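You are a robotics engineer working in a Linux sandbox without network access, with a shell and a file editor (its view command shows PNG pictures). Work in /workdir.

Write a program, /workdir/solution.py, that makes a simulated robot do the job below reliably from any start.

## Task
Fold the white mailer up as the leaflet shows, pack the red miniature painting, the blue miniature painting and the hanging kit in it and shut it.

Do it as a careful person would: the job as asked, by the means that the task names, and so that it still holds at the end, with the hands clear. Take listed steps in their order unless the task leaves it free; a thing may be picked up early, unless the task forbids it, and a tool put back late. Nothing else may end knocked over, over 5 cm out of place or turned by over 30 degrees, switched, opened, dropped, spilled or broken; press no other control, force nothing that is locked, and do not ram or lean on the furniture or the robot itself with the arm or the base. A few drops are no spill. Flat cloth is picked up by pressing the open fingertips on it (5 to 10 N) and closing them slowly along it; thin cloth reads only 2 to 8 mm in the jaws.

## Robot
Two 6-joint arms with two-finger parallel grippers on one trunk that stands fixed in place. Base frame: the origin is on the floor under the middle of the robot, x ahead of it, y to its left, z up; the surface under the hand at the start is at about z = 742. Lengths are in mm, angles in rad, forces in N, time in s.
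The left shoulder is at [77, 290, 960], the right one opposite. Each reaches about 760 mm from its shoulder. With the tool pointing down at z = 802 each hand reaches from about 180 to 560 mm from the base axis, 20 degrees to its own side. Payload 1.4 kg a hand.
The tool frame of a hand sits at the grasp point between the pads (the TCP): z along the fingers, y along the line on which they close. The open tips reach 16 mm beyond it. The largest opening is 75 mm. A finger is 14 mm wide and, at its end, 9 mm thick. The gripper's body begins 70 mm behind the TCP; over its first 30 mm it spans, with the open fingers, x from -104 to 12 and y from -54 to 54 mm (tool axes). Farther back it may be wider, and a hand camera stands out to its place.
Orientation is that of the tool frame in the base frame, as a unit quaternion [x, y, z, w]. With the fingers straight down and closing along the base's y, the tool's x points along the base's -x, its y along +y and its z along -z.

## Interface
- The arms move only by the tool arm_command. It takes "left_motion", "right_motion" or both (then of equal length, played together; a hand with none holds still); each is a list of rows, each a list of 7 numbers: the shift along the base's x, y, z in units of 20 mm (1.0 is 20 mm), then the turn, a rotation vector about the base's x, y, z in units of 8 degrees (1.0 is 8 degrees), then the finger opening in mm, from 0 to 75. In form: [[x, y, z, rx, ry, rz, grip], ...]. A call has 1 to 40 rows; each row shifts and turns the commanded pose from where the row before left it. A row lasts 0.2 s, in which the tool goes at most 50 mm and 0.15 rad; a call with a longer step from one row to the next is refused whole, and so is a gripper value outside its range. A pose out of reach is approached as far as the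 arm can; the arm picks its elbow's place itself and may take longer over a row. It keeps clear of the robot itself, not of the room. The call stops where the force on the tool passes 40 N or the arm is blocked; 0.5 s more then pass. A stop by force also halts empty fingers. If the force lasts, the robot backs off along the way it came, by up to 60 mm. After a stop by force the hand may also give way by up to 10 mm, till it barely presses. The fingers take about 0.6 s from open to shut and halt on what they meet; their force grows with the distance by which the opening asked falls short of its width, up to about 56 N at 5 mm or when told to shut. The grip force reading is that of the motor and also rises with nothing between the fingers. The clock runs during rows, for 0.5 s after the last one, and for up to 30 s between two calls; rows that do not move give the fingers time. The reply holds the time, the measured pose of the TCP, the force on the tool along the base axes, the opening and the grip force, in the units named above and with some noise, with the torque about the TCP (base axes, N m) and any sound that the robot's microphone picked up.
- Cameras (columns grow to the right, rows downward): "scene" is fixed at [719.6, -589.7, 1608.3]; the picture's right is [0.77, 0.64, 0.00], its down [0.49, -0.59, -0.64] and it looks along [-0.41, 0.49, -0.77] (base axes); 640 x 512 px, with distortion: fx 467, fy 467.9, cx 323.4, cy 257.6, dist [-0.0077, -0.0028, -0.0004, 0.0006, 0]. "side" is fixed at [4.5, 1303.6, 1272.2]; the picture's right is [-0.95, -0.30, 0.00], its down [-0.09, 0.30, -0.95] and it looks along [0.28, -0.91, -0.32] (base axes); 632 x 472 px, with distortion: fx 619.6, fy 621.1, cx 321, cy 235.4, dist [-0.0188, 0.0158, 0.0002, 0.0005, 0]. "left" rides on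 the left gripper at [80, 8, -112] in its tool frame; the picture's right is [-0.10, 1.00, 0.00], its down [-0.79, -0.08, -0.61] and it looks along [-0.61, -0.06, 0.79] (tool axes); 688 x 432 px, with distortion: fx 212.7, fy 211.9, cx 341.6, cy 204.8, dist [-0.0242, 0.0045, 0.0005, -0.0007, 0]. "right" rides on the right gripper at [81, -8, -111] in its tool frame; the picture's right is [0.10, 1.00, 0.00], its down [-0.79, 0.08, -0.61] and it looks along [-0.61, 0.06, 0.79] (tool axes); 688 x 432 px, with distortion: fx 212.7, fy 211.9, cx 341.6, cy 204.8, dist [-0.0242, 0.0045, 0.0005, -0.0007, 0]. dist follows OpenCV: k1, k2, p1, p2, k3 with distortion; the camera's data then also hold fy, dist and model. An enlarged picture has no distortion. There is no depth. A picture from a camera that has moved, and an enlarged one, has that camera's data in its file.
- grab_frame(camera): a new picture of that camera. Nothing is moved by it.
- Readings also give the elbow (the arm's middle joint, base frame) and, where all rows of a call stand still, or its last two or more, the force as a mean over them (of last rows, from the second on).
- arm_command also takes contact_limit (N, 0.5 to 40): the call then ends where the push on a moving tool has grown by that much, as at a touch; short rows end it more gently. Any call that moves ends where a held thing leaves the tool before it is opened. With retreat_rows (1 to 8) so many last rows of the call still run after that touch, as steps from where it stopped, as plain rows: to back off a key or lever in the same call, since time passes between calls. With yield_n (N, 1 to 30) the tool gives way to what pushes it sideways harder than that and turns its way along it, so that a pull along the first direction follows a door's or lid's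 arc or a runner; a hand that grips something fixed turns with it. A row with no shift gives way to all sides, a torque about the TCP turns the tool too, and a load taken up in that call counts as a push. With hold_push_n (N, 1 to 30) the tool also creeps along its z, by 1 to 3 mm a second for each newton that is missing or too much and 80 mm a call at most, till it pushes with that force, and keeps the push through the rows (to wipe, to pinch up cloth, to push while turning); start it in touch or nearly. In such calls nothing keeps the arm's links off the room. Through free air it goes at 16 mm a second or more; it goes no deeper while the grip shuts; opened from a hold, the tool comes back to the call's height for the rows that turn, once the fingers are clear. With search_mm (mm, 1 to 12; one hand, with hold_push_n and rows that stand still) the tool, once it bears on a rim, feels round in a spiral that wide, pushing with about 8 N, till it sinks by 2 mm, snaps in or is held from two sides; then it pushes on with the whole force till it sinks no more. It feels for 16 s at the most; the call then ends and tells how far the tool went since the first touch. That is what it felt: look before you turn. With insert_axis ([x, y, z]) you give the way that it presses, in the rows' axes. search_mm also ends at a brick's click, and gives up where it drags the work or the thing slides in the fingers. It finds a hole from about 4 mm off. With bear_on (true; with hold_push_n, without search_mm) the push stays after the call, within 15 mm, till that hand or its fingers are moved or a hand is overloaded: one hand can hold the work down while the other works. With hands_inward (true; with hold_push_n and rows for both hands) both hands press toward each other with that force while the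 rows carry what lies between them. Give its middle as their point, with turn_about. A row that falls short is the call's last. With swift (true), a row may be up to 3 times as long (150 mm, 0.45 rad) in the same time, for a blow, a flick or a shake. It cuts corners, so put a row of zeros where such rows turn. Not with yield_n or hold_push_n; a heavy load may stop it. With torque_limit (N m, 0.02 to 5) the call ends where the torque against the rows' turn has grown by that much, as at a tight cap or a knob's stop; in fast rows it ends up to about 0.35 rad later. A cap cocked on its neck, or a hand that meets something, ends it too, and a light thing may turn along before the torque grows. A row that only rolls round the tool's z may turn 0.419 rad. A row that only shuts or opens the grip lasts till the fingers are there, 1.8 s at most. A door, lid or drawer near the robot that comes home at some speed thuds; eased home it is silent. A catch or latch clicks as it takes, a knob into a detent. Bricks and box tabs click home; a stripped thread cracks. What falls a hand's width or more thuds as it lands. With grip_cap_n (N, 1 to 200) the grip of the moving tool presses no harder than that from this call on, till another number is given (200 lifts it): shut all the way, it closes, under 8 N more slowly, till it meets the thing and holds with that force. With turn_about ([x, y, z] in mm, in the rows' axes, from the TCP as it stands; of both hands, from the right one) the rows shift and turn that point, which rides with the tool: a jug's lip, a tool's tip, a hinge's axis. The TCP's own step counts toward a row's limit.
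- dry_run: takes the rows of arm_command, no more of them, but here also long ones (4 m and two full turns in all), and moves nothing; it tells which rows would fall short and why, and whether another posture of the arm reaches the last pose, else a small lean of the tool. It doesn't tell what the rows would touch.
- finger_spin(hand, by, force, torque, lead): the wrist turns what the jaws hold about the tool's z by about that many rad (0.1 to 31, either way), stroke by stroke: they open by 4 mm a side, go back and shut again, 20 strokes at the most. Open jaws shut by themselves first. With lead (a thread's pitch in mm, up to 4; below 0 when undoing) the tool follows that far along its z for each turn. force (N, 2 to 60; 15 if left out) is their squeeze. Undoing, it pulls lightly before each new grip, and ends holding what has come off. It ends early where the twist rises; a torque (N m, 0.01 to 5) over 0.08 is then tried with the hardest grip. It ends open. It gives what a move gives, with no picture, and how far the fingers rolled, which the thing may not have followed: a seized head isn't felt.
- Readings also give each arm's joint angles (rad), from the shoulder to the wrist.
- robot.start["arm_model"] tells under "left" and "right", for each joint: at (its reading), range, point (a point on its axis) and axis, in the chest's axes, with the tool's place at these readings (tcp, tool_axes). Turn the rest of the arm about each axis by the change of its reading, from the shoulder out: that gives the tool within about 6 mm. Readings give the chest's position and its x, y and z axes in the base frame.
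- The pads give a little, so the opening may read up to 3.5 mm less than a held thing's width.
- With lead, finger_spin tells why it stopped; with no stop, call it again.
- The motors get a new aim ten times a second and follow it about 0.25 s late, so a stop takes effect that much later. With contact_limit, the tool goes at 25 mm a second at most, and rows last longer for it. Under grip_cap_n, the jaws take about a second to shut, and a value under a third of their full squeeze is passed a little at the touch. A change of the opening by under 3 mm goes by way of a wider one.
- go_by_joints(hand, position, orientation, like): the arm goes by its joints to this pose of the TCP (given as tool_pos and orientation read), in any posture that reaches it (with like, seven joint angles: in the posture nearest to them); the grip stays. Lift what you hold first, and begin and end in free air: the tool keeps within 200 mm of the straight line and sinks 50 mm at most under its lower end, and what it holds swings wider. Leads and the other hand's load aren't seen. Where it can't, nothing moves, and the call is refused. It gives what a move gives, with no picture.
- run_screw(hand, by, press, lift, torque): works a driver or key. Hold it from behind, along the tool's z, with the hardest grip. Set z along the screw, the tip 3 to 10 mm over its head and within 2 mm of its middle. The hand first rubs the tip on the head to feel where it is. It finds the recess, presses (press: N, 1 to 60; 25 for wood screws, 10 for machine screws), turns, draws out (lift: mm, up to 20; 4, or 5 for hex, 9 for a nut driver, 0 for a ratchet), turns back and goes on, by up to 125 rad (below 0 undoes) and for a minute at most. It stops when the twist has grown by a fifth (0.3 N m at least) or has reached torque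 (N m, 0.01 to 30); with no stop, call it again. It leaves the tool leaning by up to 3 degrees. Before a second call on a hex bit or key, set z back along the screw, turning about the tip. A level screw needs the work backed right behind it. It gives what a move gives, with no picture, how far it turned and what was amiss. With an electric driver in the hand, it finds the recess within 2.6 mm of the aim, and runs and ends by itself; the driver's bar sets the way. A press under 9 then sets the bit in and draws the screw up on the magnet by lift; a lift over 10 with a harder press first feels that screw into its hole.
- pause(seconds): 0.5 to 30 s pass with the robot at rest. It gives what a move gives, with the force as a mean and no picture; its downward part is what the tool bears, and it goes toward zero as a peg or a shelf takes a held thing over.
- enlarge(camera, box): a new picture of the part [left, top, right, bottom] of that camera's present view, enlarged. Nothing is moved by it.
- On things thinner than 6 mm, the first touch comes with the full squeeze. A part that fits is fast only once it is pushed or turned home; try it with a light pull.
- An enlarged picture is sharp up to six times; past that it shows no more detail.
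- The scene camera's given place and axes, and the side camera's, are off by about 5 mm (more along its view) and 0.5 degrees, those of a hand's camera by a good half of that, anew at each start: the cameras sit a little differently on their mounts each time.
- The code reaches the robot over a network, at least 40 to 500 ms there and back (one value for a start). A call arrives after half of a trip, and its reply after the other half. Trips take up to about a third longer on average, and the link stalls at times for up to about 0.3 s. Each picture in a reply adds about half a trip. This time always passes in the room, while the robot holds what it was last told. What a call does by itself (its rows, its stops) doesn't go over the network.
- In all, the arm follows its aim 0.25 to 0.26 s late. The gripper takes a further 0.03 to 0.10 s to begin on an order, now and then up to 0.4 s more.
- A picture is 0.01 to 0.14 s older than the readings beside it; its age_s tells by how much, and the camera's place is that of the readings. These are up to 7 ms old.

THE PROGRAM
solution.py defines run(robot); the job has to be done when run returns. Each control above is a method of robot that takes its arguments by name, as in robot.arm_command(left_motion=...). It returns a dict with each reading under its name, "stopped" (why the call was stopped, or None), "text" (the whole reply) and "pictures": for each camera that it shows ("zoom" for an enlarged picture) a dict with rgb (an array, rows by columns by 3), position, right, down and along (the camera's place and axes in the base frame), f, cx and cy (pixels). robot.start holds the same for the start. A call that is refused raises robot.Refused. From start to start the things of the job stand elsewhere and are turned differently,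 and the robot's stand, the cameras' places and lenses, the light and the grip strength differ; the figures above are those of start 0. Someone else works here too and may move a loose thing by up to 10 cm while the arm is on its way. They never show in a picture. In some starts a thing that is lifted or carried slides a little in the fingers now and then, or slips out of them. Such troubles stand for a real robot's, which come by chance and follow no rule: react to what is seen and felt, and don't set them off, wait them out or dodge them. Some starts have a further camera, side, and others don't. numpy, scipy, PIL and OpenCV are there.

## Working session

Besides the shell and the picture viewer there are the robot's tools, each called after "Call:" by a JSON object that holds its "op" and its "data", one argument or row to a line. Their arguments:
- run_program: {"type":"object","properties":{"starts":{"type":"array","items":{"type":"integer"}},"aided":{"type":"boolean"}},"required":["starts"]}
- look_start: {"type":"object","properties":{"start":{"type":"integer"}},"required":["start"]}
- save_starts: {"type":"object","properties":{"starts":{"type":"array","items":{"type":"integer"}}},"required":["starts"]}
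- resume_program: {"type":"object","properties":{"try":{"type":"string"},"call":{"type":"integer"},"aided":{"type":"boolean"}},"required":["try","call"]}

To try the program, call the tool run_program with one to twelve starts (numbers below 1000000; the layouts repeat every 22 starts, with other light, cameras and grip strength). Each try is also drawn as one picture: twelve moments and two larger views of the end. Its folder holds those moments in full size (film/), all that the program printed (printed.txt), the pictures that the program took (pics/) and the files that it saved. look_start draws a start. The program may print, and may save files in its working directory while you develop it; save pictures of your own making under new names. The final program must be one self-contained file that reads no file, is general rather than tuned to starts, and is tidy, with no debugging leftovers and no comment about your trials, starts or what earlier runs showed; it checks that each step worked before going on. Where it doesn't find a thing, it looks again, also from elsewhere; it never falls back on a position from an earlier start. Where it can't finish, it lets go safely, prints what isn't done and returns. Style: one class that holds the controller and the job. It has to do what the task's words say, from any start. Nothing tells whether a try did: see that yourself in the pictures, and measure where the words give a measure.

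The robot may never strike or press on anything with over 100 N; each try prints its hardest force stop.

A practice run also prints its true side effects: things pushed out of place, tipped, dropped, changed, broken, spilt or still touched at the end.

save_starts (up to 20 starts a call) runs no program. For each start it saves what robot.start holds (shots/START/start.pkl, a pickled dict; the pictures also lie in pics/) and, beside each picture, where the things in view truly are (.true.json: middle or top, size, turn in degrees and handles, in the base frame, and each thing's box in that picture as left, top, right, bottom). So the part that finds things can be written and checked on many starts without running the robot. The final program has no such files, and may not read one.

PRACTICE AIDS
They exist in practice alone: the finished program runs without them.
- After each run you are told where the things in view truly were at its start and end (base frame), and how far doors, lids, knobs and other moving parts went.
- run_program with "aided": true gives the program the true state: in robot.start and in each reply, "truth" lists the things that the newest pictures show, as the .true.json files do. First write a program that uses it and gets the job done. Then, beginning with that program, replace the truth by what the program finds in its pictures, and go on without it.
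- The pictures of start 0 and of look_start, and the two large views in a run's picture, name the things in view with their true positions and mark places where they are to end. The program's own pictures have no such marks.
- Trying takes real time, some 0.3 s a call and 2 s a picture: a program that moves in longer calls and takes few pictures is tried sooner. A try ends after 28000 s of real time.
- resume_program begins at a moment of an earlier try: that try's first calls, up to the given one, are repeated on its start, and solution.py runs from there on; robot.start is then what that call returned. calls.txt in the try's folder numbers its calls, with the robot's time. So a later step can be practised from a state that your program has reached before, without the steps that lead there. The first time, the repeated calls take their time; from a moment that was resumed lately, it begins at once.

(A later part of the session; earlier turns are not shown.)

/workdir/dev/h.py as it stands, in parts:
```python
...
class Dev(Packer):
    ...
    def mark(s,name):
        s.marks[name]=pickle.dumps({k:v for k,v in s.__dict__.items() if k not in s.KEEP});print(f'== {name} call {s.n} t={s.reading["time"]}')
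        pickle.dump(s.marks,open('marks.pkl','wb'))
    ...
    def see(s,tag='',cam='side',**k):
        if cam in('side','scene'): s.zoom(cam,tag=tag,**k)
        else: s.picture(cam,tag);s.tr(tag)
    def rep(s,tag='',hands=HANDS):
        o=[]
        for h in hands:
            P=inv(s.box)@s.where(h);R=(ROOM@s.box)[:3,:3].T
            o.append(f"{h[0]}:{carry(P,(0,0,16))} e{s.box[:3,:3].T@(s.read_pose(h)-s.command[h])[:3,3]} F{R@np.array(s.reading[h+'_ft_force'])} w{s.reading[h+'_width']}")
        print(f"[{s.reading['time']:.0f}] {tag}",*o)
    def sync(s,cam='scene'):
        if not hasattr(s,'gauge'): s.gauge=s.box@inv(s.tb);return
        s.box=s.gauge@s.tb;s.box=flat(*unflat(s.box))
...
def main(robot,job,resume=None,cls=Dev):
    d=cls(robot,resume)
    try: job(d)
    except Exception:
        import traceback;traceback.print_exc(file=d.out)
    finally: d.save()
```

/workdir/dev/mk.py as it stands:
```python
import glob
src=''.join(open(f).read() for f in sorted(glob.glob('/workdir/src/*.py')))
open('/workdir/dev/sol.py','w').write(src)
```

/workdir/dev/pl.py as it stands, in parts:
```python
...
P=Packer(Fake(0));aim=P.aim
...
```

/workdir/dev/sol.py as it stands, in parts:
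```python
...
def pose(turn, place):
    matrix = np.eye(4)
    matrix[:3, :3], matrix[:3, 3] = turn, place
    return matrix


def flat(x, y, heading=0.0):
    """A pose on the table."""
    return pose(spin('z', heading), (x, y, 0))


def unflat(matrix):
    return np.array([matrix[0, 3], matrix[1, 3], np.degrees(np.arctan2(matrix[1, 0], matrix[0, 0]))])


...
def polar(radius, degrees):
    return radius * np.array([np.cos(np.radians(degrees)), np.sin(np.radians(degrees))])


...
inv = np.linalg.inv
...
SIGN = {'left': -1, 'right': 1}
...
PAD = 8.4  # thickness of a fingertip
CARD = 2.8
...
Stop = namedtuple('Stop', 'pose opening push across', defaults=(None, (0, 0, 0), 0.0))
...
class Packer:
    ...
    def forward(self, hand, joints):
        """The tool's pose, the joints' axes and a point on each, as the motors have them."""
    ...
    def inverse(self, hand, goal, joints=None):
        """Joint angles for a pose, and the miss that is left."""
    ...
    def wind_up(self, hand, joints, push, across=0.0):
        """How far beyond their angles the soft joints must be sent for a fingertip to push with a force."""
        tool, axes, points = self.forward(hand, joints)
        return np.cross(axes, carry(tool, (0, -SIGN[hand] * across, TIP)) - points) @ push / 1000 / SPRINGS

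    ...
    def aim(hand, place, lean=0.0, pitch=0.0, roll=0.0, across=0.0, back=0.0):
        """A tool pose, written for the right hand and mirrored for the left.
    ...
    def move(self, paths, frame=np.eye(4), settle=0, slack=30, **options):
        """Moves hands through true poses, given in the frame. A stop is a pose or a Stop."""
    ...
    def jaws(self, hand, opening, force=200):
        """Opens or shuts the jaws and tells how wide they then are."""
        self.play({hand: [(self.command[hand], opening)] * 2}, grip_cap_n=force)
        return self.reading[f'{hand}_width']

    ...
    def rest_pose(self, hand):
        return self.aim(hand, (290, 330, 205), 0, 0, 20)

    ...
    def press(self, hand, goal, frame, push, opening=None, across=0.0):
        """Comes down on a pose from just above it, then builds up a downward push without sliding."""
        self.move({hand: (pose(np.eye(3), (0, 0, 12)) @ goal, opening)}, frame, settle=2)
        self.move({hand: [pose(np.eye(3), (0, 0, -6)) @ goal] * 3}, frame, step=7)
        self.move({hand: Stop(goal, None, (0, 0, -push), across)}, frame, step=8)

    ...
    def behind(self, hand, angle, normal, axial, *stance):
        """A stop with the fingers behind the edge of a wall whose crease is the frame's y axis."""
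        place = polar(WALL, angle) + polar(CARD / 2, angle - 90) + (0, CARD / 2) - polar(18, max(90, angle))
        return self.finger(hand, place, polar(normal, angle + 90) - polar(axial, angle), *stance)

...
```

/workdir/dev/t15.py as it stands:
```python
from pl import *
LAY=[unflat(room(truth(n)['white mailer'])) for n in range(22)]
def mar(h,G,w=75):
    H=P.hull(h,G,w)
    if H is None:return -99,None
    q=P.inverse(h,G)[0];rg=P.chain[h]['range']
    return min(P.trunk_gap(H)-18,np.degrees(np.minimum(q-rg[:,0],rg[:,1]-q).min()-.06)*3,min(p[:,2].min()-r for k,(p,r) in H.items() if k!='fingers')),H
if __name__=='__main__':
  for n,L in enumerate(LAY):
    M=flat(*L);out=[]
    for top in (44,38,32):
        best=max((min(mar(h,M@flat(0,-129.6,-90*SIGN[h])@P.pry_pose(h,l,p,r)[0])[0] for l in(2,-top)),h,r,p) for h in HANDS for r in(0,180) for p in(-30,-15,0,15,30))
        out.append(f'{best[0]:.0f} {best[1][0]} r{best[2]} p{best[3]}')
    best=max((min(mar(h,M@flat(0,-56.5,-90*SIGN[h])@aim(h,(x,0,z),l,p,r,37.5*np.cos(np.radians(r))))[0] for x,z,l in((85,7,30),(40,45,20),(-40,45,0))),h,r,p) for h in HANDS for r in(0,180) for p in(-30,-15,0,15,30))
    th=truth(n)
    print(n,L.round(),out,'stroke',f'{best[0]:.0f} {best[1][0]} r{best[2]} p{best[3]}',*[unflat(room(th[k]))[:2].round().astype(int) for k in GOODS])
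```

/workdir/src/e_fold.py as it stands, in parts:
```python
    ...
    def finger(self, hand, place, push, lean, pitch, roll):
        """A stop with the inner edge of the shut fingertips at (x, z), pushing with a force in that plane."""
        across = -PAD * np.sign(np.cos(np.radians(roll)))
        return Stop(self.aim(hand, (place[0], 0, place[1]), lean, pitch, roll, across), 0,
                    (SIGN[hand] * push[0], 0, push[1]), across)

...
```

```bash
cd /workdir; ls pics start0 start0/pics runs | head -100; cat dev/view.py; cat dev/t16.py; cat shots/0/pics/000_scene.true.json | head -c 6000
```

```text
pics:

runs:
003_start18
004_start1
005_start1
006_start1
007_start33
007_start37
008_start33
009_start33
010_start33
011_start33
012_start33
013_start33
014_start33
015_start33
016_start33
017_start33
018_start33
019_start33
020_start33
021_start33
022_start33
023_start33
024_start33
025_start33
026_start33
027_start33
028_start12
028_start21
029_start1
030_start1
031_start1
032_start18
033_start18
034_start18
035_start18
036_start18
037_start18
038_start18
039_start18
040_start18

start0:
pics

start0/pics:
000_left.json
000_left.png
000_right.json
000_right.png
000_scene.json
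000_scene.png
000_side.json
000_side.png
import sys; sys.path.insert(0,'/workdir/dev')
from lib import *
def load(run):
    import glob
    return pickle.load(open(glob.glob(f'/workdir/runs/{int(run):03d}_*/data.pkl')[0],'rb'))
def sheet(ims,cols=3,w=None,name='/tmp/v.png',labels=None):
    w=w or min(640,1920//cols);h=int(w*max(i.shape[0]/i.shape[1] for i in ims))
    rows=-(-len(ims)//cols);S=np.zeros((rows*h,cols*w,3),np.uint8)
    for k,im in enumerate(ims):
        im=cv2.resize(np.ascontiguousarray(im),(w,min(h,int(w*im.shape[0]/im.shape[1]))),interpolation=cv2.INTER_AREA)
        cv2.putText(im,str(labels[k] if labels else k),(4,16),0,0.55,(255,255,0),2)
        S[k//cols*h:k//cols*h+im.shape[0],k%cols*w:k%cols*w+w]=im
    cv2.imwrite(name,S[...,::-1])
if __name__=='__main__':
    D=load(sys.argv[1]);P=D['pics']
    idx=list(range(len(P)))
    if len(sys.argv)>2 and sys.argv[2]!='all':
        a=sys.argv[2]
        idx=eval('idx['+a+']') if ':' in a else ([int(x) for x in a.split(',')] if a[0] in '-0123456789' else [i for i in idx if a in P[i]['tag'] or a==P[i].get('cam',P[i].get('camera'))])
    idx=[i for i in idx if i<len(P)]
    cols=int(sys.argv[3]) if len(sys.argv)>3 else 3
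    sheet([P[i]['rgb'] for i in idx],cols,int(sys.argv[4]) if len(sys.argv)>4 else None,labels=[f"{i} {P[i]['tag']}" for i in idx])
from t15 import *
import itertools as it
h='right'
def flip(phi,lean,p,r,g=45): 
    x,z=polar(113,phi)+polar(g,90-lean);return aim(h,(x,0,z),lean,p,r)
res=[]
for hd,xb,y,p in it.product((0,15,30,45,55),(100,200,300),(330,370,410),(0,20,40)):
    fr=flat(xb,y,hd)@flat(0,56.5,-90)
    if min(mar(h,fr@flip(a,l,p,180),3)[0] for a,l in((0,15),(0,-15)))<15: continue
    best=0
    for l in(-20,-30,-40,-50,-60):
        if min(mar(h,fr@flip(a,ll,p,180),3)[0] for a,ll in((168,l),(130,max(l,-40))))<12:break
        best=l
    res.append((best,hd,xb,y,p))
print(sorted(res)[:14])
# natural-lean flipper with a near-side holder
res=[]
for xb,y,p,gy in it.product((0,50,100),(410,450),(0,15),(0,50)):
    fr=flat(xb,y,-90)@flat(0,56.5,-90)@flat(0,-gy)
    W=[mar(h,fr@flip(a,l,-p,180),3) for a,l in((0,0),(50,-10),(95,-30))]
    if min(w[0] for w in W)<15: continue
    for l,pp,r in it.product((-20,0),(20,40),(-30,0,45,90)):
        G=flat(xb,y)@flat(95,-75)@aim('left',(0,0,3),l,pp,r);m,H=mar('left',G,0)
        if m<0: continue
        fl=min((pts[:,0]-rad-(xb+56.5))[pts[:,2]<190].min(initial=99) for pts,rad in H.values())
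        res.append((round(min(m,fl,min(P.gap(H,w[1]) for w in W)-15)),round(m),round(fl),xb,y,p,gy,l,pp,r))
print(sorted(res)[::-1][:6])
{"time_s": 0.0, "things": [{"name": "white mailer", "centre": [410.0, -20.0, 743.0], "size": [186.0, 113.0, 3.0], "yaw": -155.0, "tilt": 0, "foot_top_z": [742.0, 745.0], "box": [332, 257, 421, 314]}, {"name": "red miniature painting", "centre": [297.0, 303.0, 750.0], "size": [75.0, 52.0, 16.0], "yaw": -125.0, "tilt": 0, "foot_top_z": [742.0, 758.0], "box": [397, 177, 430, 199]}, {"name": "white mailer inside", "top": [412.0, -24.0, 745.0], "size": [142.0, 86.0], "yaw": -155.0}, {"name": "blue miniature painting", "centre": [364.0, 187.0, 750.0], "size": [75.0, 52.0, 16.0], "yaw": -174.0, "tilt": 0, "foot_top_z": [742.0, 758.0], "box": [393, 208, 429, 237]}, {"name": "hanging kit", "centre": [272.0, -393.0, 750.0], "size": [70.0, 44.0, 16.0], "yaw": -174.0, "tilt": 0, "foot_top_z": [742.0, 758.0], "box": [192, 343, 234, 379]}, {"name": "white mailer right back ear", "centre": [344.0, -152.0, 743.0], "handles": [[325.0, -156.0, 743.0]], "moves": "turns", "axis": [-0.42, 0.91, 0.0], "pivot": [368.0, -143.0, 743.0], "now": 0.0, "shut_open": [90.0, 0.0], "box": [304, 291, 332, 321]}, {"name": "white mailer right outer wall", "centre": [292.0, -75.0, 743.0], "moves": "turns", "axis": [-0.42, 0.91, 0.0], "pivot": [325.0, -59.0, 743.0], "now": -0.0, "shut_open": [90.0, 0.0], "box": [300, 250, 344, 295]}, {"name": "white mailer right wall top", "centre": [256.0, -91.0, 743.0], "moves": "turns", "axis": [-0.42, 0.91, 0.0], "pivot": [259.0, -90.0, 743.0], "now": 0.0, "shut_open": [90.0, 0.0], "box": [298, 251, 314, 287]}, {"name": "white mailer front wall", "centre": [371.0, 64.0, 743.0], "moves": "turns", "axis": [0.91, 0.42, 0.0], "pivot": [387.0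, 31.0, 743.0], "now": 0.0, "shut_open": [90.0, 0.0], "box": [345, 235, 425, 273]}, {"name": "white mailer right inner wall", "centre": [220.0, -108.0, 743.0], "handles": [[195.0, -120.0, 743.0]], "moves": "turns", "axis": [-0.42, 0.91, 0.0], "pivot": [253.0, -93.0, 743.0], "now": 0.0, "shut_open": [90.0, 0.0], "box": [269, 246, 311, 286]}, {"name": "white mailer right front ear", "centre": [267.0, 15.0, 743.0], "handles": [[251.0, 3.0, 743.0]], "moves": "turns", "axis": [-0.42, 0.91, 0.0], "pivot": [289.0, 27.0, 743.0], "now": -0.0, "shut_open": [90.0, 0.0], "box": [325, 235, 351, 257]}, {"name": "white mailer right lid wing", "centre": [388.0, -233.0, 743.0], "handles": [[366.0, -255.0, 743.0]], "moves": "turns", "axis": [-0.42, 0.91, 0.0], "pivot": [412.0, -221.0, 743.0], "now": 0.0, "shut_open": [90.0, 0.0], "box": [288, 323, 327, 365]}, {"name": "white mailer back wall", "centre": [449.0, -105.0, 743.0], "moves": "turns", "axis": [-0.91, -0.42, 0.0], "pivot": [434.0, -72.0, 743.0], "now": -0.0, "shut_open": [90.0, 0.0], "box": [324, 295, 413, 342]}, {"name": "white mailer left front ear", "centre": [477.0, 111.0, 743.0], "handles": [[496.0, 116.0, 743.0]], "moves": "turns", "axis": [0.42, -0.91, 0.0], "pivot": [453.0, 102.0, 743.0], "now": -0.0, "shut_open": [90.0, 0.0], "box": [421, 251, 445, 277]}, {"name": "white mailer lid", "centre": [487.0, -188.0, 743.0], "moves": "turns", "axis": [-0.91, -0.42, 0.0], "pivot": [464.0, -138.0, 743.0], "now": -0.0, "shut_open": [90.0, 0.0], "box": [314, 323, 404, 389]}, {"name": "white mailer left outer wall", "centre": [528.0, 34.0, 743.0], "moves": "turns", "axis": [0.42, -0.91, 0.0], "pivot": [495.0, 19.0, 743.0], "now": -0.0, "shut_open": [90.0, 0.0], "box": [415, 274, 454, 322]}]}
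```

View /workdir/start0/pics/000_scene.png

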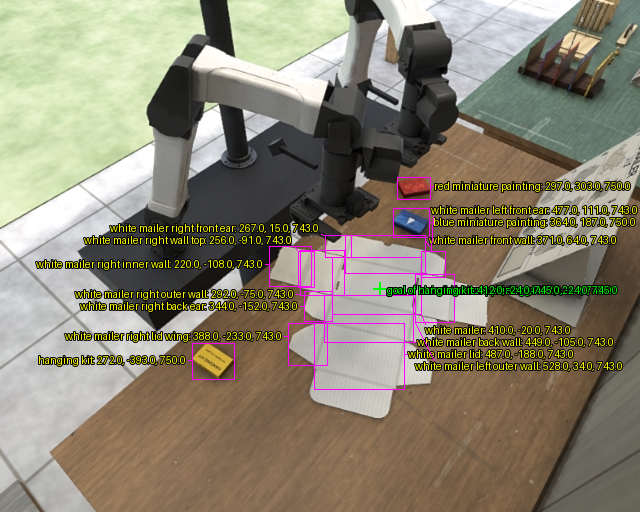

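```bash
cd /workdir; for r in 038 039 040; do echo == $r; cut -c1-150 runs/${r}_*/log.txt | tail -22; done; ls -la --time-style=full-iso runs/028_*/ | cut -c30-100 | head -30
```

```text
== 038
(0, 0, 5, 4, 0, 2.5) [77.9 -0.9] [70.  -0.6] [69.1  5.9] [68.6 12.3] 9.8 OK
(-3, 0, 2.5, 4, 0, 2.5) [77.1 -0.9] [70.2 -1.3] [69.6  6.3] [63.  17.6] 0.2 slip
(-3, 0, 8, 4, 0, 2.5) [77.9 -1.2] [67.8 -0.8] [67.2  5.7] [65.4 11.8] 10.0 OK
   !! 91 None ['right hand out of reach, approached as far as the arm can: row 4 (row 4: the arm would meet the other arm; short by 7.0 mm and 0.017 r
(-3, 15, 5, 4, 0, 2.5) [77.1  5.3] [58.8  3.5] [50.4  9.2] [49.4 19.1] 0.0 slip
(-3, -15, 5, 4, 0, 2.5) [81.9  0.1] [69.4  0.6] [68.3  8.5] [67.8 14.9] 10.1 OK
(3, 0, 5, 4, 75, 2.5) [81.5 -0.6] [69.6 -0.3] [52.  15.3] [47.7 16. ] 1.1 slip
(3, 0, 2.5, 4, 75, 2.5) [83.3 -0.6] [70.1 -0. ] [64.3 12. ] [62.2 14.6] 1.1 slip
(-3, 0, 5, 4, 0, 8) [82.5 -1.3] [70.2 -1.1] [69.3  8.2] [68.6 13.3] 11.6 OK
(-3, 0, 5, 0, 0, 2.5) [81.8 -1.3] [69.9 -0.8] [69.5  6.8] [68.8 13.2] 9.6 OK
(-3, 0, 5, 4, 0, 2.5) [82.2 -1.3] [67.7 -0.8] [66.8  7.6] [66.5 12.8] 8.6 OK
(-8, 0, 5, 4, 0, 2.5) [81.8 -1.3] [69.1 -1.1] [69.   6.9] [68.2 11.7] 9.8 OK
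(0, 0, 5, 4, 0, 2.5) [83.1 -1.1] [69.  -0.7] [68.3  7.5] [67.8 12.7] 9.4 OK
(-3, 0, 2.5, 4, 0, 2.5) [84.1 -0.6] [70.9 -1.1] [66.7 10.7] [62.8 14.6] 0.7 slip
(-3, 0, 8, 4, 0, 2.5) [83.6 -1.3] [65.9 -0.9] [64.   9.1] [63.6 13.6] 11.4 OK
   !! 179 None ['right hand out of reach, approached as far as the arm can: row 4 (row 4: the arm would meet the other arm; short by 4.0 mm and 0.017 
(-3, 15, 5, 4, 0, 2.5) [79.7  0.3] [69.7  0.1] [70.4  4.1] [69.9  9.4] 6.8 OK
(-3, -15, 5, 4, 0, 2.5) [82.3 -0.2] [69.9  0.3] [69.7  7. ] [68.7 13.6] 8.8 OK
(3, 0, 5, 4, 75, 2.5) [82.9 -0.9] [70.  -0.2] [57.2 11.4] [50.3 14. ] 1.0 slip
(3, 0, 2.5, 4, 75, 2.5) [83.5 -0.5] [71.2 -0.7] [68.   8.1] [65.7 15.8] 1.3 slip
(-3, 0, 5, 4, 0, 8) [83.8 -1.1] [68.8 -1.4] [68.3  8.2] [67.5 11.4] 10.0 OK
    #1 tip lw=2 | dM [0. 0. 0.] 
== 039
    #6 90 lt=1 F=15 lo=3 lw=1 B=88 L=1 | dM [15.6 60.1 -3.7] tilt88
[124] 112 r:[ 18.6 114.8 147.1] e[ 32.7 -11.6  26. ] F[ 6.2 -2.9  7.9] w2.8
    #7 112 lt=1 lw=1 B=108 L=1 | dM [16.8 81.2 -3.7] tilt108
   !! 81 None ['left hand out of reach, approached as far as the arm can: row 3 (row 3: the arm would meet the other arm; short by 4.0 mm and 0.017 ra
    #8 off lt=1 lw=1 B=108 L=1 | dM [15.8 82.2 -3.7] tilt108
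== off call 82 t=125.6
   !! 83 None ['right hand out of reach, approached as far as the arm can: row 1 (row 1: the arm would meet the other arm; short by 13.0 mm and 0.052 
[127] 130 r:[ 18.3 116.2 147.1] e[ 30.7 -21.   32. ] F[ 3.4 -1.7  5.6] w2.8
    #9 130 lt=1 lw=1 B=108 L=1 | dM [15.8 82.2 -3.7] tilt108
   !! 85 None ['right hand out of reach, approached as far as the arm can: row 1 (row 1: the arm would meet the other arm; short by 14.0 mm and 0.07 r
[128] 150 r:[ 18.3 116.3 147.1] e[ 29.1 -31.3  41.1] F[ 3.7 -1.1  5.9] w2.8
    #10 150 lt=1 lw=1 B=108 L=1 | dM [15.8 82.2 -3.7] tilt109
Traceback (most recent call last):
  File "/workdir/dev/h.py", line 69, in main
    try: job(d)
         ~~~^^^
  File "solution.py", line 34, in job
    d.move({h:F(phi,l,n,ax)},fr,step=15,turn=.08);d.rep(str(phi),[h]);d.see(str(phi),**k)
    ~~~~~~^^^^^^^^^^^^^^^^^^^^^^^^^^^^^^^^^^^^^^^
  File "/workdir/dev/sol.py", line 315, in move
    raise RuntimeError(f'a place is out of reach of the {hand} hand')
RuntimeError: a place is out of reach of the right hand
== 040
[120] 97 r:[ 13.3  66.3 151.7] e[ 32.9 -23.7  20. ] F[ 2.6 -7.3  2.1] w2.5
    #0 97 lt=1 F=22 lo=2 lfe=1 lw=1 B=78 L=1 | dM [15.4 66.1 -4.7] tilt78
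    #1 off F=46 lo=-2 lfe=1 lw=1? B=44 L=1? | dM [ -3.8 122.4   0.3] tilt49
== off call 76 t=125.2
[127] 120 r:[ -2.  134.  120.6] e[11.2 -7.2  7.9] F[-3.9 -7.5 -1.1] w2.5
    #2 120 F=68 ro=2 lo=-1 lfe=1 rbe=2 lw=1? B=41 L=1? | dM [ -5.3 158.4  -1.7] tilt42
[129] 145 r:[ -0.9 171.7  85. ] e[  7.5 -11.6   8.9] F[-4.4 -8.6  1.6] w2.5
    #3 145 rfe=-1 F=98 ro=2 lo=-1 lfe=1 rbe=1 lw=1? B=28 L=1? | dM [ -1.8 197.6  -2.7] tilt24
[130] 168 r:[ -0.8 193.7  39.9] e[ 7.4 -9.2 10.6] F[-4.  -9.1  3.2] w2.5
    #4 168 rfe=-1 F=126 ro=2 lo=-1 lfe=1 rbe=1 lw=1? B=19 L=1? | dM [  0.3 221.7  -3.7] tilt3
== over call 82 t=130.2
[135] 85 r:[  1.1  53.  155. ] e[ 1.5 -0.1 -0.6] F[ 4.8  3.9 -0.8] w2.5
    #5 85 rfe=-1 F=54 lfe=1 rbe=1 lw=1? B=38 L=1? | dM [-2.4 85.4 -0.7] tilt45
[138] 25 r:[  2.6 -45.2  94.3] e[4.5 1.1 6.4] F[4.2 0.7 1. ] w2.5
    #6 25 rfe=-1 lt=2 F=63 ro=2 lo=2 lfe=1 rbe=1 lw=1? B=31 L=1? | dM [0.7 7.5 0.3] tilt26
[140] 0 r:[  1.3 -47.5  44.9] e[3.5 0.4 5.4] F[-1.3 -0.9  4.1] w2.5
    #7 0 rfe=-1 F=100 ro=2 rbe=1 lw=1? B=31 L=1? | dM [-0.1  1.5 -0.7] tilt2
== flipped call 91 t=139.6
[144] dragged r:[  2.8 -73.   40.1] e[3.2 3.2 1.2] F[ 1.4 -4.4  1.7] w2.5
    #8 dragged rfe=-1 F=64 ro=2 rbe=1 lw=1? B=30 L=1? | dM [0.2 2.4 1.3] tilt2
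    #9 free rfe=-1 F=58 rbe=1? lw=1? B=30 L=1? | dM [-1.2  7.3  1.3] tilt30
== turned call 96 t=146.7


 4096 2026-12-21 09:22:30.726809031 +0000 .
 4096 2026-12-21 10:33:03.778767881 +0000 ..
  581 1970-01-01 00:00:00.000000000 +0000 calls.txt
34360 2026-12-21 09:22:22.930809107 +0000 data.pkl
 4096 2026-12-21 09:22:30.702809031 +0000 film
74011 1970-01-01 00:00:00.000000000 +0000 film.png
  489 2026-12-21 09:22:22.922809107 +0000 log.txt
 9816 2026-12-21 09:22:22.926107084 +0000 marks.pkl
 4096 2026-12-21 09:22:19.717187763 +0000 pics
    0 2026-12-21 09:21:11.766809799 +0000 printed.txt
  145 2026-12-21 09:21:10.470126443 +0000 solution.py



 4096 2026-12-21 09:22:16.086809173 +0000 .
 4096 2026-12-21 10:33:03.778767881 +0000 ..
  517 1970-01-01 00:00:00.000000000 +0000 calls.txt
40813 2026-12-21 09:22:09.730809235 +0000 data.pkl
 4096 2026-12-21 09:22:16.066809174 +0000 film
49305 1970-01-01 00:00:00.000000000 +0000 film.png
  561 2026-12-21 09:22:09.698809236 +0000 log.txt
 4096 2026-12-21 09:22:06.695457454 +0000 pics
    0 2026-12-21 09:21:10.790282124 +0000 printed.txt
  145 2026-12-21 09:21:09.580804381 +0000 solution.py
```

```bash
cd /workdir; cat >> src/e_fold.py <<'E'

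    def on_front(self, hand, lean, pitch, roll, radius=42, tilt=0, push=(0, 0)):
        """A stop with the front wall between the jaws and the floor tilted up about its back crease."""
        x, z = polar(113, tilt) + polar(radius, 90 - lean)
        goal = flat(0, 56.5, -90 * SIGN[hand]) @ self.aim(hand, (x, 0, z), lean, pitch, roll)
        return Stop(goal, None, (0, -push[0], push[1]))

    def behind_back(self, angle, lean, normal, axial):
        """A stop with the left fingertips behind the back wall, just below the lid's crease."""
        stop = self.finger('left', polar(62, angle) + polar(CARD / 2, angle - 90) + (0, CARD / 2),
                           polar(normal, angle + 90) - polar(axial, angle), lean, 10, 0)
        frame = flat(0, 56.5, -90)
        return stop._replace(pose=frame @ stop.pose, push=frame[:3, :3] @ stop.push)
E
cd dev; python3 mk.py; cd ..; cat > solution.py <<'E'
import sys; sys.path.insert(0,'/workdir/dev')
from h import *
def run(robot): main(robot,job,(39,'held'))
def job(d):
    h='right';A=d.aim;p=30
    fr=d.box@flat(0,56.5,-90)
    def F(phi,l,n=0,ax=0): return d.on_front(h,l,p,0,42,phi,polar(n,phi+90)-polar(ax,phi))
    k=dict(X=(0,60,60),size=560)
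    d.move({h:[F(*a) for a in((30,0,1.5,1),(60,-5,2.5,1),(85,-12,4,1),(102,-16,4.5,1))]},d.box,step=15,turn=.08);d.rep('102');d.see('102',**k)
    d.move({h:[F(*a) for a in((80,-8,2),(55,0))]},d.box,step=20,turn=.1)
    d.move({'left':[A('left',(25,0,8),48,0,0,PAD),A('left',(130,0,45),50),A('left',(270,0,60),58,10),A('left',(280,0,25),58,10)]},fr,step=40)
    d.move({h:[F(25,0),F(0,0),F(0,-5,-4)]},d.box,step=20,turn=.1);d.see('down',**k);d.mark('down')
    d.move({'left':[A('left',(110,0,25),60,10)]},fr,step=40)
    for a,l,n,ax,lr,fx in((45,60,0,0,-5,0),(70,58,2,1.5,-5,1),(92,50,5,3,-3,3),(115,40,6,3,20,2),(140,30,7,2,48,0),(168,15,10,0,55,0)):
        d.move({'left':d.behind_back(a,l,n,ax),h:d.on_front(h,lr,p,0,42,0,(-fx,-5))},d.box,step=15,turn=.08);d.rep(str(a));d.see(str(a),**k)
    d.mark('over')
    d.move({'left':[d.behind_back(*a) for a in((140,30,3,0),(110,42,1,0),(75,55,0,0))]+[flat(0,56.5,-90)@A('left',(150,0,70),55,10)]},d.box);
    d.move({h:d.on_front(h,20,p,0),'left':inv(d.box)@d.rest_pose('left')},d.box);d.see('set',**k);d.mark('set')
E
```

```text
(no output)
```

Call:
{"op": "resume_program", "data": {
  "try": "039_start18",
  "call": 72,
  "aided": true
}}

```text
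start 18: the program ran to its end; ended at 140 s after 17 calls; force stops 0; side effects: art mailer front is still touched; art mailer back is still touched; picture: runs/041_start18/film.png
truly, at the start (base frame, mm): white mailer middle [413.0, 9.0, 744.0], turned -85.0 degrees; red miniature painting middle [258.0, 377.0, 750.0], turned 145.0 degrees; white mailer inside top [417.0, 9.0, 745.0], turned -85.0 degrees; blue miniature painting middle [290.0, 258.0, 750.0], turned 162.0 degrees; hanging kit middle [423.0, -422.0, 750.0], turned -80.0 degrees; white mailer right front ear middle [333.0, -114.0, 744.0], turned to 0.4 degrees (shut 90.0, open 0.0); white mailer left inner wall middle [394.0, 217.0, 744.0], turned to 0.0 degrees (shut 90.0, open 0.0); white mailer left wall top middle [398.0, 178.0, 744.0], turned to -0.0 degrees (shut 90.0, open 0.0); white mailer front wall middle [321.0, 1.0, 744.0], turned to 0.2 degrees (shut 90.0, open 0.0); white mailer left outer wall middle [402.0, 139.0, 744.0], turned to 0.0 degrees (shut 90.0, open 0.0); white mailer right outer wall middle [425.0, -120.0, 744.0], turned to -0.0 degrees (shut 90.0, open 0.0); white mailer left front ear middle [312.0, 115.0, 744.0], turned to 0.3 degrees (shut 90.0, open 0.0); white mailer right wall top middle [429.0, -160.0, 744.0], turned to 0.0 degrees (shut 90.0, open 0.0); white mailer right inner wall middle [433.0, -199.0, 744.0], turned to 0.1 degrees (shut 90.0, open 0.0); white mailer left back ear middle [494.0, 132.0, 744.0], turned to 0.5 degrees (shut 90.0, open 0.0); white mailer right back ear middle [515.0, -97.0, 744.0], turned to 0.3 degrees (shut 90.0, open 0.0)
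truly, at the end (base frame, mm): white mailer middle [407.0, -254.0, 743.0], turned -2.0 degrees; red miniature painting middle [196.0, 342.0, 750.0], turned 122.0 degrees; white mailer inside top [407.0, -250.0, 745.0], turned -2.0 degrees; blue miniature painting middle [249.0, 239.0, 750.0], turned 138.0 degrees; hanging kit middle [424.0, -424.0, 750.0], turned -83.0 degrees; white mailer front wall middle [404.0, -338.0, 767.0], turned to 41.3 degrees (shut 90.0, open 0.0); white mailer back wall middle [408.0, -225.0, 768.0], turned to 137.1 degrees (shut 90.0, open 0.0); white mailer lid middle [406.0, -291.0, 831.0], turned to -0.5 degrees (shut 90.0, open 0.0); white mailer left front ear middle [289.0, -333.0, 767.0], turned to 1.4 degrees (shut 90.0, open 0.0); white mailer tuck flap middle [404.0, -355.0, 891.0], turned to -0.8 degrees (shut 90.0, open 0.0); white mailer left back ear middle [293.0, -219.0, 768.0], turned to -3.0 degrees (shut 90.0, open 0.0); white mailer right back ear middle [523.0, -226.0, 768.0], turned to -3.0 degrees (shut 90.0, open 0.0); white mailer right front ear middle [520.0, -341.0, 767.0], turned to 0.3 degrees (shut 90.0, open 0.0); white mailer left lid wing middle [297.0, -288.0, 830.0], turned to 1.3 degrees (shut 90.0, open 0.0); white mailer left outer wall middle [277.0, -250.0, 743.0], turned to 0.0 degrees (shut 90.0, open 0.0); white mailer right lid wing middle [515.0, -295.0, 830.0], turned to 1.0 degrees (shut 90.0, open 0.0)
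truly, parts that move: white mailer right front ear turns from 90 (shut) to 0 (open) degrees: 0.4 at the start, 0.3 to 0.4 on the way, 0.3 at the end; white mailer left inner wall turns from 90 (shut) to 0 (open) degrees: 0 at the start, 0 to 0 on the way, 0 at the end; white mailer left wall top turns from 90 (shut) to 0 (open) degrees: -0 at the start, -0 to 1.2 on the way, 1.2 at the end; white mailer front wall turns from 90 (shut) to 0 (open) degrees: 0.2 at the start, 0.2 to 94 on the way, 41.3 at the end; white mailer left outer wall turns from 90 (shut) to 0 (open) degrees: 0 at the start, 0 to 2.5 on the way, 0 at the end; white mailer right outer wall turns from 90 (shut) to 0 (open) degrees: -0 at the start, -0.7 to 1.2 on the way, 0.7 at the end; white mailer left front ear turns from 90 (shut) to 0 (open) degrees: 0.3 at the start, 0.3 to 1.4 on the way, 1.4 at the end; white mailer right wall top turns from 90 (shut) to 0 (open) degrees: 0 at the start, 0 to 0 on the way, 0 at the end
```

```bash
cd /workdir; ./v all 5 320 | cut -c1-170
```

```text
/workdir/runs/041_start18
resumed held 72 [np.float64(0.9), np.float64(11.7)]
[120] 102 l:[-6.6 86.   0.6] e[ 31.6 -50.8  93.3] F[ 0.3  0.6 15.4] w0.0 r:[ 15.3  88.4 153.3] e[ 14.2 -27.5   6.2] F[ 3.6 -6.1 -1.5] w2.5
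    #0 102 lt=1 F=21 lo=2 lfe=1 lw=1 B=86 L=1 | dM [15.  77.1 -3.7] tilt86
    #1 down lt=1 F=94 ro=1 lfe=1 lw=1? B=33 rw=1? | dM [0.9 2.5 0.3] tilt1
== down call 78 t=128.5
[132] 45 l:[ -0.9 107.6  36. ] e[0.2 2.9 1.6] F[-2.6  3.3 -0.4] w0.0 r:[  0.6 -52.   42.2] e[21.4  0.4 13. ] F[-1.9 -0.4  5.3] w2.5
    #2 45 lt=1? F=94 ro=1? lfe=1 lw=1 B=51 L=2 rw=1 | dM [0.9 2.5 0.3] 
[134] 70 l:[-3.2 87.1 45.9] e[  0.7   9.6 -10.8] F[-2.7  5.4 -2.3] w0.0 r:[  0.7 -51.3  42.5] e[20.8 -3.3 13. ] F[-0.2 -0.1  2.3] w2.5
    #3 70 lt=1? F=94 ro=1? lfe=1 lw=1 B=63 rw=1 | dM [0.9 1.5 0.3] tilt1
[135] 92 l:[-4.1 62.8 51. ] e[8.6 6.3 7.4] F[-3.4  6.5  0. ] w0.0 r:[  0.8 -52.3  41.9] e[ 21.5 -12.2  11.8] F[ 1.2 -1.8  2.6] w2.5
    #4 92 lt=1? F=92 lfe=1 lw=1 B=89 rw=1 | dM [1.  0.5 0.3] 
[137] 115 l:[-4.6 37.9 45.3] e[12.1 -4.9 24.1] F[-1.   2.   3.6] w0.0 r:[  0.4 -70.5  39. ] e[20.9 -7.9 11.5] F[-2.5 -0.7  1.8] w2.5
    #5 115 lt=1? F=70 lfe=1 lw=1 B=116 rw=1 | dM [ 1.  -0.5  0.3] 
[139] 140 l:[-2.6 19.1 33.8] e[ 15.9 -12.8  40.5] F[-2.7  5.6  5.9] w0.0 r:[  0.7 -91.5  27.4] e[ 9.   1.4 15.2] F[0.5 0.8 3.3] w2.5
    #6 140 lt=1? F=41 lfe=1 lbe=-3 rbe=-3 lw=1 B=137 rw=1 | dM [ 1.  -0.5  0.3] 
Traceback (most recent call last):
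  File "/workdir/dev/h.py", line 69, in main
    try: job(d)
         ~~~^^^
  File "solution.py", line 15, in job
    d.move({'left':d.behind_back(a,l,n,ax),h:d.on_front(h,lr,p,0,42,0,(-fx,-5))},d.box,step=15,turn=.08);d.rep(str(a));d.see(str(a),**k)
    ~~~~~~^^^^^^^^^^^^^^^^^^^^^^^^^^^^^^^^^^^^^^^^^^^^^^^^^^^^^^^^^^^^^^^^^^^^^^^^^^^^^^^^^^^^^^^^^^^^^^
  File "/workdir/dev/sol.py", line 315, in move
    raise RuntimeError(f'a place is out of reach of the {hand} hand')
RuntimeError: a place is out of reach of the left hand
```

View /tmp/v.png

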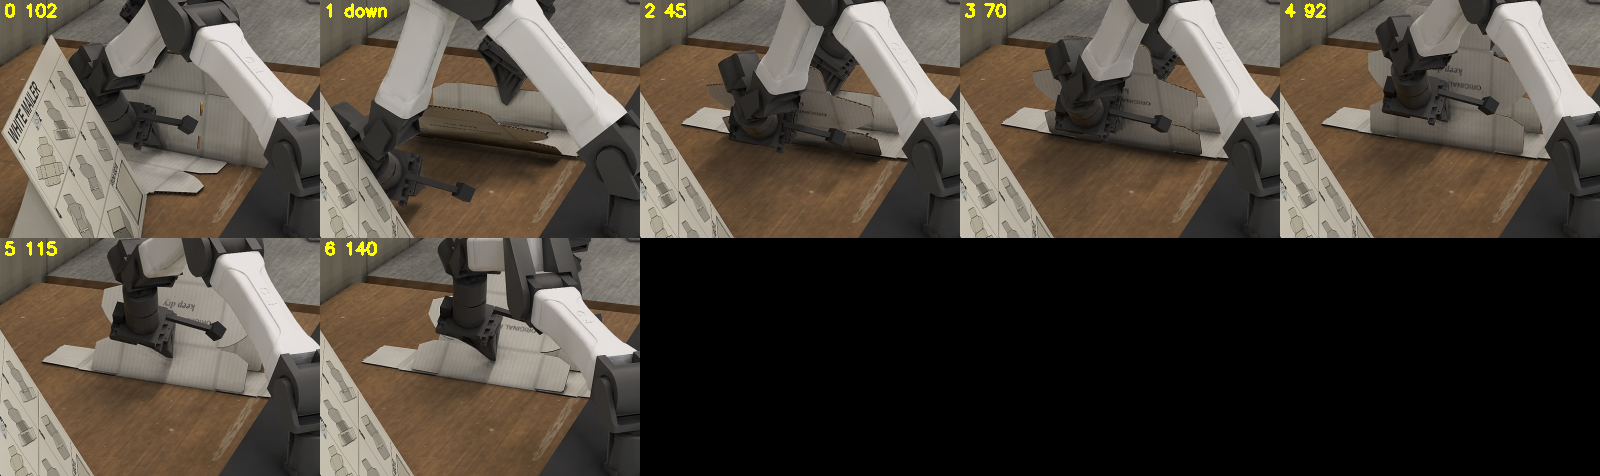

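```bash
cd /workdir/dev; cat > t17.py <<'E'
from t15 import *
def m(h,M,s,w=3):
    s=s if isinstance(s,tuple) else Stop(s)
    q,miss=P.inverse(h,M@s.pose)
    if miss>1: return -99
    G=P.forward(h,q+P.wind_up(h,q,M[:3,:3]@s.push,s.across))[0]
    rg=P.chain[h]['range'];q2=q+P.wind_up(h,q,M[:3,:3]@s.push,s.across)
    return min(mar(h,M@s.pose,w)[0],np.degrees(np.minimum(q2-rg[:,0],rg[:,1]-q2).min()-.06)*3)
if __name__=='__main__':
  for y in(370,410):
   for x in(60,100,140,180):
    M=flat(x,y,90);o=[]
    for p in(15,30):
        o.append([round(m('right',M,P.on_front('right',l,p,0,42,t,polar(n,t+90)))) for t,l,n in((0,-5,0),(60,0,2.5),(95,0,5),(95,-8,5),(100,-16,5),(0,55,0))])
    fr=flat(0,56.5,-90)
    o.append([round(m('left',M,s)) for s in[Stop(fr@aim('left',(25,0,4),48),0,(0,0,-15)),fr@aim('left',(280,0,25),58,10)]+[P.behind_back(*a) for a in((45,60,0,0),(168,15,10,0),(168,25,10,0))]])
    print(x,y,*o)
E
python3 t17.py
```

```text
60 370 [72, 101, 72, 38, -99, 26] [41, 80, 90, 87, 53, 20] [22, 23, 32, 79, 65]
100 370 [72, 110, 85, 57, 20, 26] [41, 80, 90, 87, 76, 20] [22, 23, 32, 79, 65]
140 370 [72, 116, 95, 71, 41, 26] [41, 80, 90, 87, 83, 20] [22, 23, 32, 79, 65]
180 370 [72, 120, 102, 83, 58, 26] [41, 80, 90, 87, 83, 20] [22, 23, 32, 79, 65]
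60 410 [111, 92, 60, 20, -99, 26] [81, 112, 120, 89, 47, 20] [22, 23, 32, 79, 65]
100 410 [111, 102, 75, 45, 1, 26] [81, 112, 120, 108, 74, 20] [22, 23, 32, 79, 65]
140 410 [111, 109, 87, 62, 30, 26] [81, 112, 120, 118, 95, 20] [22, 23, 32, 79, 65]
180 410 [111, 115, 96, 76, 50, 26] [81, 112, 120, 118, 112, 20] [22, 23, 32, -99, 65]
```

```bash
cd /workdir; cat > solution.py <<'E'
import sys; sys.path.insert(0,'/workdir/dev')
from h import *
def run(robot): main(robot,job,(39,'back'))
def job(d):
    h='right';A=d.aim;p=30;d.sync()
    def grip(l,p,r):
        d.move({h:[(d.on_front(h,l,p,r,105).pose,50)]},d.box);d.move({h:d.on_front(h,l,p,r)},d.box,settle=1);print(d.jaws(h,0))
    def drag(Q,l,p,r):
        up=pose(np.eye(3),(0,0,10));g=d.on_front(h,l,p,r).pose
        d.move({h:[up@flat(*q)@g for q in [unflat(d.box)]+Q]+[up@flat(*Q[-1])@g,flat(*Q[-1])@g]},step=20,turn=.08);d.box=flat(*Q[-1]);d.rep('dragged',[h]);d.see('dragged',size=500)
    def free(l,p,r):
        d.jaws(h,40);d.move({h:d.on_front(h,l,p,r,110)},d.box);d.see('free',size=500);d.sync()
    d.move({'left':A('left',(330,330,205),0,0,20)})
    grip(20,0,180);drag([(40,420,25),(80,420,48)],20,0,180);free(20,0,180)
    d.move({h:[A(h,(220,340,190),10,0,90),A(h,(220,340,190),10,0,0)]})
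    grip(20,p,0);drag([(100,410,90)],20,p,0);d.mark('station')
    fr=d.box@flat(0,56.5,-90)
    d.move({'left':A('left',(60,0,80),48)},fr);d.press('left',A('left',(30,0,4),48,0,0,PAD),fr,15,0)
    def F(phi,l,n=0,ax=0): return d.on_front(h,l,p,0,42,phi,polar(n,phi+90)-polar(ax,phi))
    k=dict(X=(0,0,60),size=560)
    d.move({h:[F(*a) for a in((30,0,1.5,1),(60,-5,2.5,1),(85,-12,4,1),(100,-16,4.5,1))]},d.box,step=15,turn=.08);d.rep('102');d.see('102',**k)
    d.move({h:[F(*a) for a in((80,-8,2),(50,0))]},d.box,step=20,turn=.1)
    d.move({'left':[A('left',(30,0,8),48,0,0,PAD),A('left',(130,0,45),50),A('left',(270,0,60),58,10),A('left',(280,0,25),58,10)]},fr,step=40)
    d.move({h:[F(25,0),F(0,0),F(0,-5,-4)]},d.box,step=20,turn=.1);d.see('down',**k)
    d.move({'left':[A('left',(110,0,25),60,10)]},fr,step=40)
    for a,l,n,ax,lr,fx in((45,60,0,0,-5,0),(70,58,2,1.5,-5,1),(92,50,5,3,-3,3),(115,40,6,3,20,2),(140,30,7,2,48,0),(168,22,10,0,55,0)):
        d.move({'left':d.behind_back(a,l,n,ax),h:d.on_front(h,lr,p,0,42,0,(-fx,-5))},d.box,step=15,turn=.08)
    d.rep(str(a));d.see(str(a),**k);d.mark('over')
    d.move({'left':[d.behind_back(*a) for a in((140,30,3,0),(110,42,1,0),(80,50,0,0))]+[flat(0,56.5,-90)@A('left',(30,0,25),50,10)]},d.box);d.see('Bset',**k)
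    d.press('left',A('left',(5,0,0),50,10,0,-PAD,0)@pose(np.eye(3),(0,0,0)),pose(np.eye(3),(0,0,13))@fr,12,0);d.rep('fence')
    d.move({h:[d.on_front(h,l,p,0,42,0,(0,-f)) for l,f in((20,3),(-22,6),(10,2))]},d.box,step=15,turn=.1)
    d.jaws(h,40);d.move({h:d.on_front(h,10,p,0,110)},d.box);d.see('Ffree',**k);d.mark('fence')
    ff=d.box@flat(25,-56.5,-90)
    d.move({h:[(A(h,(70,0,95),5,15),0),A(h,(70,0,40),5,15)]},ff)
    for a,n,ax,l in((60,0,0,5),(78,2.5,2,3),(97,5,3.5,5),(120,6,3,12),(145,7,2,18),(168,8.5,1,20)):
        d.move({h:d.behind(h,a,n,ax,l,15,0)},ff,step=12,turn=.08);d.rep(str(a));d.see(str(a),**k)
    d.move({h:[d.behind(h,*a,15,0) for a in((140,3,0,18),(110,1,0,12),(80,0,0,5))]+[A(h,(30,0,120),5,15)]},ff);d.see('Fset',**k);d.mark('Fset')
E
```

```text
(no output)
```

Call:
{"op": "resume_program", "data": {
  "try": "039_start18",
  "call": 50,
  "aided": true
}}

```text
start 18: the program ran to its end; ended at 172 s after 63 calls; force stops 1, the hardest at 40 N; side effects: miniature red on the floor; art mailer is still touched; picture: runs/042_start18/film.png
truly, at the start (base frame, mm): white mailer middle [413.0, 9.0, 744.0], turned -85.0 degrees; red miniature painting middle [258.0, 377.0, 750.0], turned 145.0 degrees; white mailer inside top [417.0, 9.0, 745.0], turned -85.0 degrees; blue miniature painting middle [290.0, 258.0, 750.0], turned 162.0 degrees; hanging kit middle [423.0, -422.0, 750.0], turned -80.0 degrees; white mailer right front ear middle [333.0, -114.0, 744.0], turned to 0.4 degrees (shut 90.0, open 0.0); white mailer left inner wall middle [394.0, 217.0, 744.0], turned to 0.0 degrees (shut 90.0, open 0.0); white mailer left wall top middle [398.0, 178.0, 744.0], turned to -0.0 degrees (shut 90.0, open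 0.0); white mailer front wall middle [321.0, 1.0, 744.0], turned to 0.2 degrees (shut 90.0, open 0.0); white mailer left outer wall middle [402.0, 139.0, 744.0], turned to 0.0 degrees (shut 90.0, open 0.0); white mailer right outer wall middle [425.0, -120.0, 744.0], turned to -0.0 degrees (shut 90.0, open 0.0); white mailer left front ear middle [312.0, 115.0, 744.0], turned to 0.3 degrees (shut 90.0, open 0.0); white mailer right wall top middle [429.0, -160.0, 744.0], turned to 0.0 degrees (shut 90.0, open 0.0); white mailer right inner wall middle [433.0, -199.0, 744.0], turned to 0.1 degrees (shut 90.0, open 0.0); white mailer left back ear middle [494.0, 132.0, 744.0], turned to 0.5 degrees (shut 90.0, open 0.0); white mailer right back ear middle [515.0, -97.0, 744.0], turned to 0.3 degrees (shut 90.0, open 0.0)
truly, at the end (base frame, mm): white mailer middle [444.0, -3.0, 743.0], turned -18.0 degrees; red miniature painting middle [233.0, 351.0, 10.0], turned 17.0 degrees; white mailer inside top [446.0, 0.0, 745.0], turned -18.0 degrees; blue miniature painting middle [254.0, 238.0, 750.0], turned 131.0 degrees; hanging kit middle [423.0, -422.0, 750.0], turned -80.0 degrees; white mailer front wall middle [417.0, -87.0, 761.0], turned to 29.7 degrees (shut 90.0, open 0.0); white mailer left front ear middle [308.0, -50.0, 761.0], turned to 0.7 degrees (shut 90.0, open 0.0); white mailer left outer wall middle [321.0, 37.0, 744.0], turned to 0.1 degrees (shut 90.0, open 0.0); white mailer back wall middle [473.0, 84.0, 750.0], turned to 10.6 degrees (shut 90.0, open 0.0); white mailer right front ear middle [527.0, -122.0, 761.0], turned to 0.3 degrees (shut 90.0, open 0.0); white mailer right outer wall middle [568.0, -44.0, 744.0], turned to 0.1 degrees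 (shut 90.0, open 0.0); white mailer left back ear middle [363.0, 119.0, 750.0], turned to 0.5 degrees (shut 90.0, open 0.0); white mailer left wall top middle [283.0, 49.0, 744.0], turned to -0.0 degrees (shut 90.0, open 0.0); white mailer right back ear middle [582.0, 47.0, 750.0], turned to 0.1 degrees (shut 90.0, open 0.0); white mailer right wall top middle [606.0, -56.0, 744.0], turned to -0.2 degrees (shut 90.0, open 0.0); white mailer left inner wall middle [246.0, 61.0, 744.0], turned to -0.1 degrees (shut 90.0, open 0.0)
truly, parts that move: white mailer right front ear turns from 90 (shut) to 0 (open) degrees: 0.4 at the start, 0.3 to 0.4 on the way, 0.3 at the end; white mailer left inner wall turns from 90 (shut) to 0 (open) degrees: 0 at the start, -0.2 to 2.1 on the way, -0.1 at the end; white mailer left wall top turns from 90 (shut) to 0 (open) degrees: -0 at the start, -0.2 to 4.9 on the way, -0 at the end; white mailer front wall turns from 90 (shut) to 0 (open) degrees: 0.2 at the start, 0 to 122.5 on the way, 29.7 at the end; white mailer left outer wall turns from 90 (shut) to 0 (open) degrees: 0 at the start, -0.8 to 2.4 on the way, 0.1 at the end; white mailer right outer wall turns from 90 (shut) to 0 (open) degrees: -0 at the start, -1.3 to 0.7 on the way, 0.1 at the end; white mailer left front ear turns from 90 (shut) to 0 (open) degrees: 0.3 at the start, 0.1 to 1.3 on the way, 0.7 at the end; white mailer right wall top turns from 90 (shut) to 0 (open) degrees: 0 at the start, -0.2 to 0.3 on the way, -0.2 at the end
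```

```bash
cd /workdir; ./v 3: 6 280 | cut -c1-170
```

```text
/workdir/runs/042_start18
resumed back 50 [np.float64(1.2), np.float64(1.1)]
2.3
[89] dragged r:[  8.3 -72.5  40.9] e[8.4 0.3 3.2] F[ 0.  -0.6  2.1] w2.3
    #0 dragged F=67 lw=-1? B=3 L=3? | dM [13.2 -3.9 -3.7] tilt3
    #1 free F=61 lw=-1? L=3? | dM [13.2 -3.9 -3.7] 
2.4
[106] dragged r:[ 40.6 -72.8  63.2] e[41.7 -2.  23.1] F[4.3 1.9 2.1] w3.5
    #2 dragged lt=4 F=62 lo=2 lw=-1? L=3? | dM [ 76.7  -4.4 -19.7] tilt10
== station call 67 t=106.0
[122] 102 l:[-10.4  95.2   5.9] e[ 22.8 -29.6  69.7] F[ 0.4  6.5 19. ] w0.1 r:[ 24.5  86.1 157.5] e[ 24.5 -30.3   9.7] F[ 3.3 -4.3  2.5] w3.1
    #3 102 li=1? F=8 lo=1 lfe=1 lw=-3 B=105 L=-7 | dM [ 21.7  70.5 -10.7] tilt93
   !! 77 stopped in row 12 (left hand): the arm was blocked (forearm on something outside); the commanded pose is now the measured one []
    #4 down li=1? F=60 lfe=1 lw=3 B=9 L=-5 | dM [ 22.7 146.6  -5.7] tilt7
[140] 168 l:[-16.3  28.    1.1] e[11.9 -3.9 34.6] F[-3.8  6.9 11.5] w0.1 r:[ -2.5 -19.5  16.8] e[ 8.7 75.6  2.2] F[-3.3 -1.8  3.5] w2.4
    #5 168 F=23 lfe=1 B=13 L=-6? | dM [11.4 78.1 -7.7] 
== over call 87 t=140.3
    #6 Bset F=16 lfe=1 lw=-4 B=12 L=-5 | dM [16.3 80.3 -8.7] tilt4
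[150] fence l:[ 1.6 77.8  1.2] e[ 37.2 -25.7  59.1] F[-0.2  0.  13. ] w0.1 r:[  1.2 -20.4  17.1] e[12.3 74.7  2.4] F[-0.1 -1.8 -2.2] w2.4
   !! 95 stopped in row 20 (left hand): the force on the tool passed its limit at 40 N (the readings are from after the stop); the commanded pose is now the measured one 
    #7 Ffree F=44 lw=-4? B=10 L=-1 | dM [ 26.   88.7 -15.7] tilt1
== fence call 98 t=158.0
[161] 60 l:[ 3.6 75.7 10.7] e[ 38.9 -27.1  68.4] F[-0.3  0.3  1. ] w0.1 r:[  22.  -102.4   44.8] e[-3.5 -0.4 -3.8] F[ 2.6 -0.9 -2.5] w0.0
    #8 60 F=44 lw=-4? B=10 L=-1 | dM [ 26.   88.7 -15.7] 
[163] 78 l:[ 3.5 75.7 10.6] e[ 38.8 -27.1  68.3] F[-0.4  0.1  0.4] w0.1 r:[ 20.1 -66.3  52.7] e[-2.3  0.3 -0.6] F[ 4.1 -0.2 -2. ] w0.0
    #9 78 F=44 lw=-4? B=10 L=-1 | dM [ 26.   88.7 -15.7] 
[164] 97 l:[ 3.4 75.6 10.5] e[ 38.7 -27.2  68.2] F[0.3 0.5 0.9] w0.1 r:[ 14.6 -41.5  48.5] e[-2.7 -2.5 -0.5] F[-1.5 -0.5  0.4] w0.0
    #10 97 F=44 lw=-4? B=10 L=-1 | dM [ 26.   88.7 -15.7] 
[166] 120 l:[ 3.3 75.6 10.4] e[ 38.6 -27.2  68.1] F[ 0.  -0.1  1.4] w0.1 r:[ 11.7 -28.9  37.2] e[-0.4 -0.6  0.3] F[0.4 1.  1. ] w0.0
    #11 120 F=44 lw=-4? B=10 L=-1 | dM [ 26.   88.7 -15.7] 
[167] 145 l:[ 3.2 75.6 10.3] e[ 38.5 -27.2  68. ] F[-0.4  0.9  1.1] w0.1 r:[  6.6 -21.9  13.9] e[0.3 0.7 1.3] F[-3.  -1.2  2.3] w0.0
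    #12 145 F=24 lw=-4? B=10 L=-1? | dM [ 28.3 106.8 -15.7] 
[169] 168 l:[ 2.9 75.7 10.2] e[ 38.2 -27.2  67.9] F[0.2 0.2 1.2] w0.1 r:[  6.2 -22.4   1.6] e[ 3.8  2.7 15.4] F[-2.3 -2.3 10.4] w0.0
    #13 168 F=15 lw=-4? B=10 L=-1? | dM [ 28.1 111.8 -15.7] 
    #14 Fset F=30 lw=-4? B=11 L=-1? | dM [ 28.1 111.8 -15.7] 
== Fset call 113 t=171.4
```

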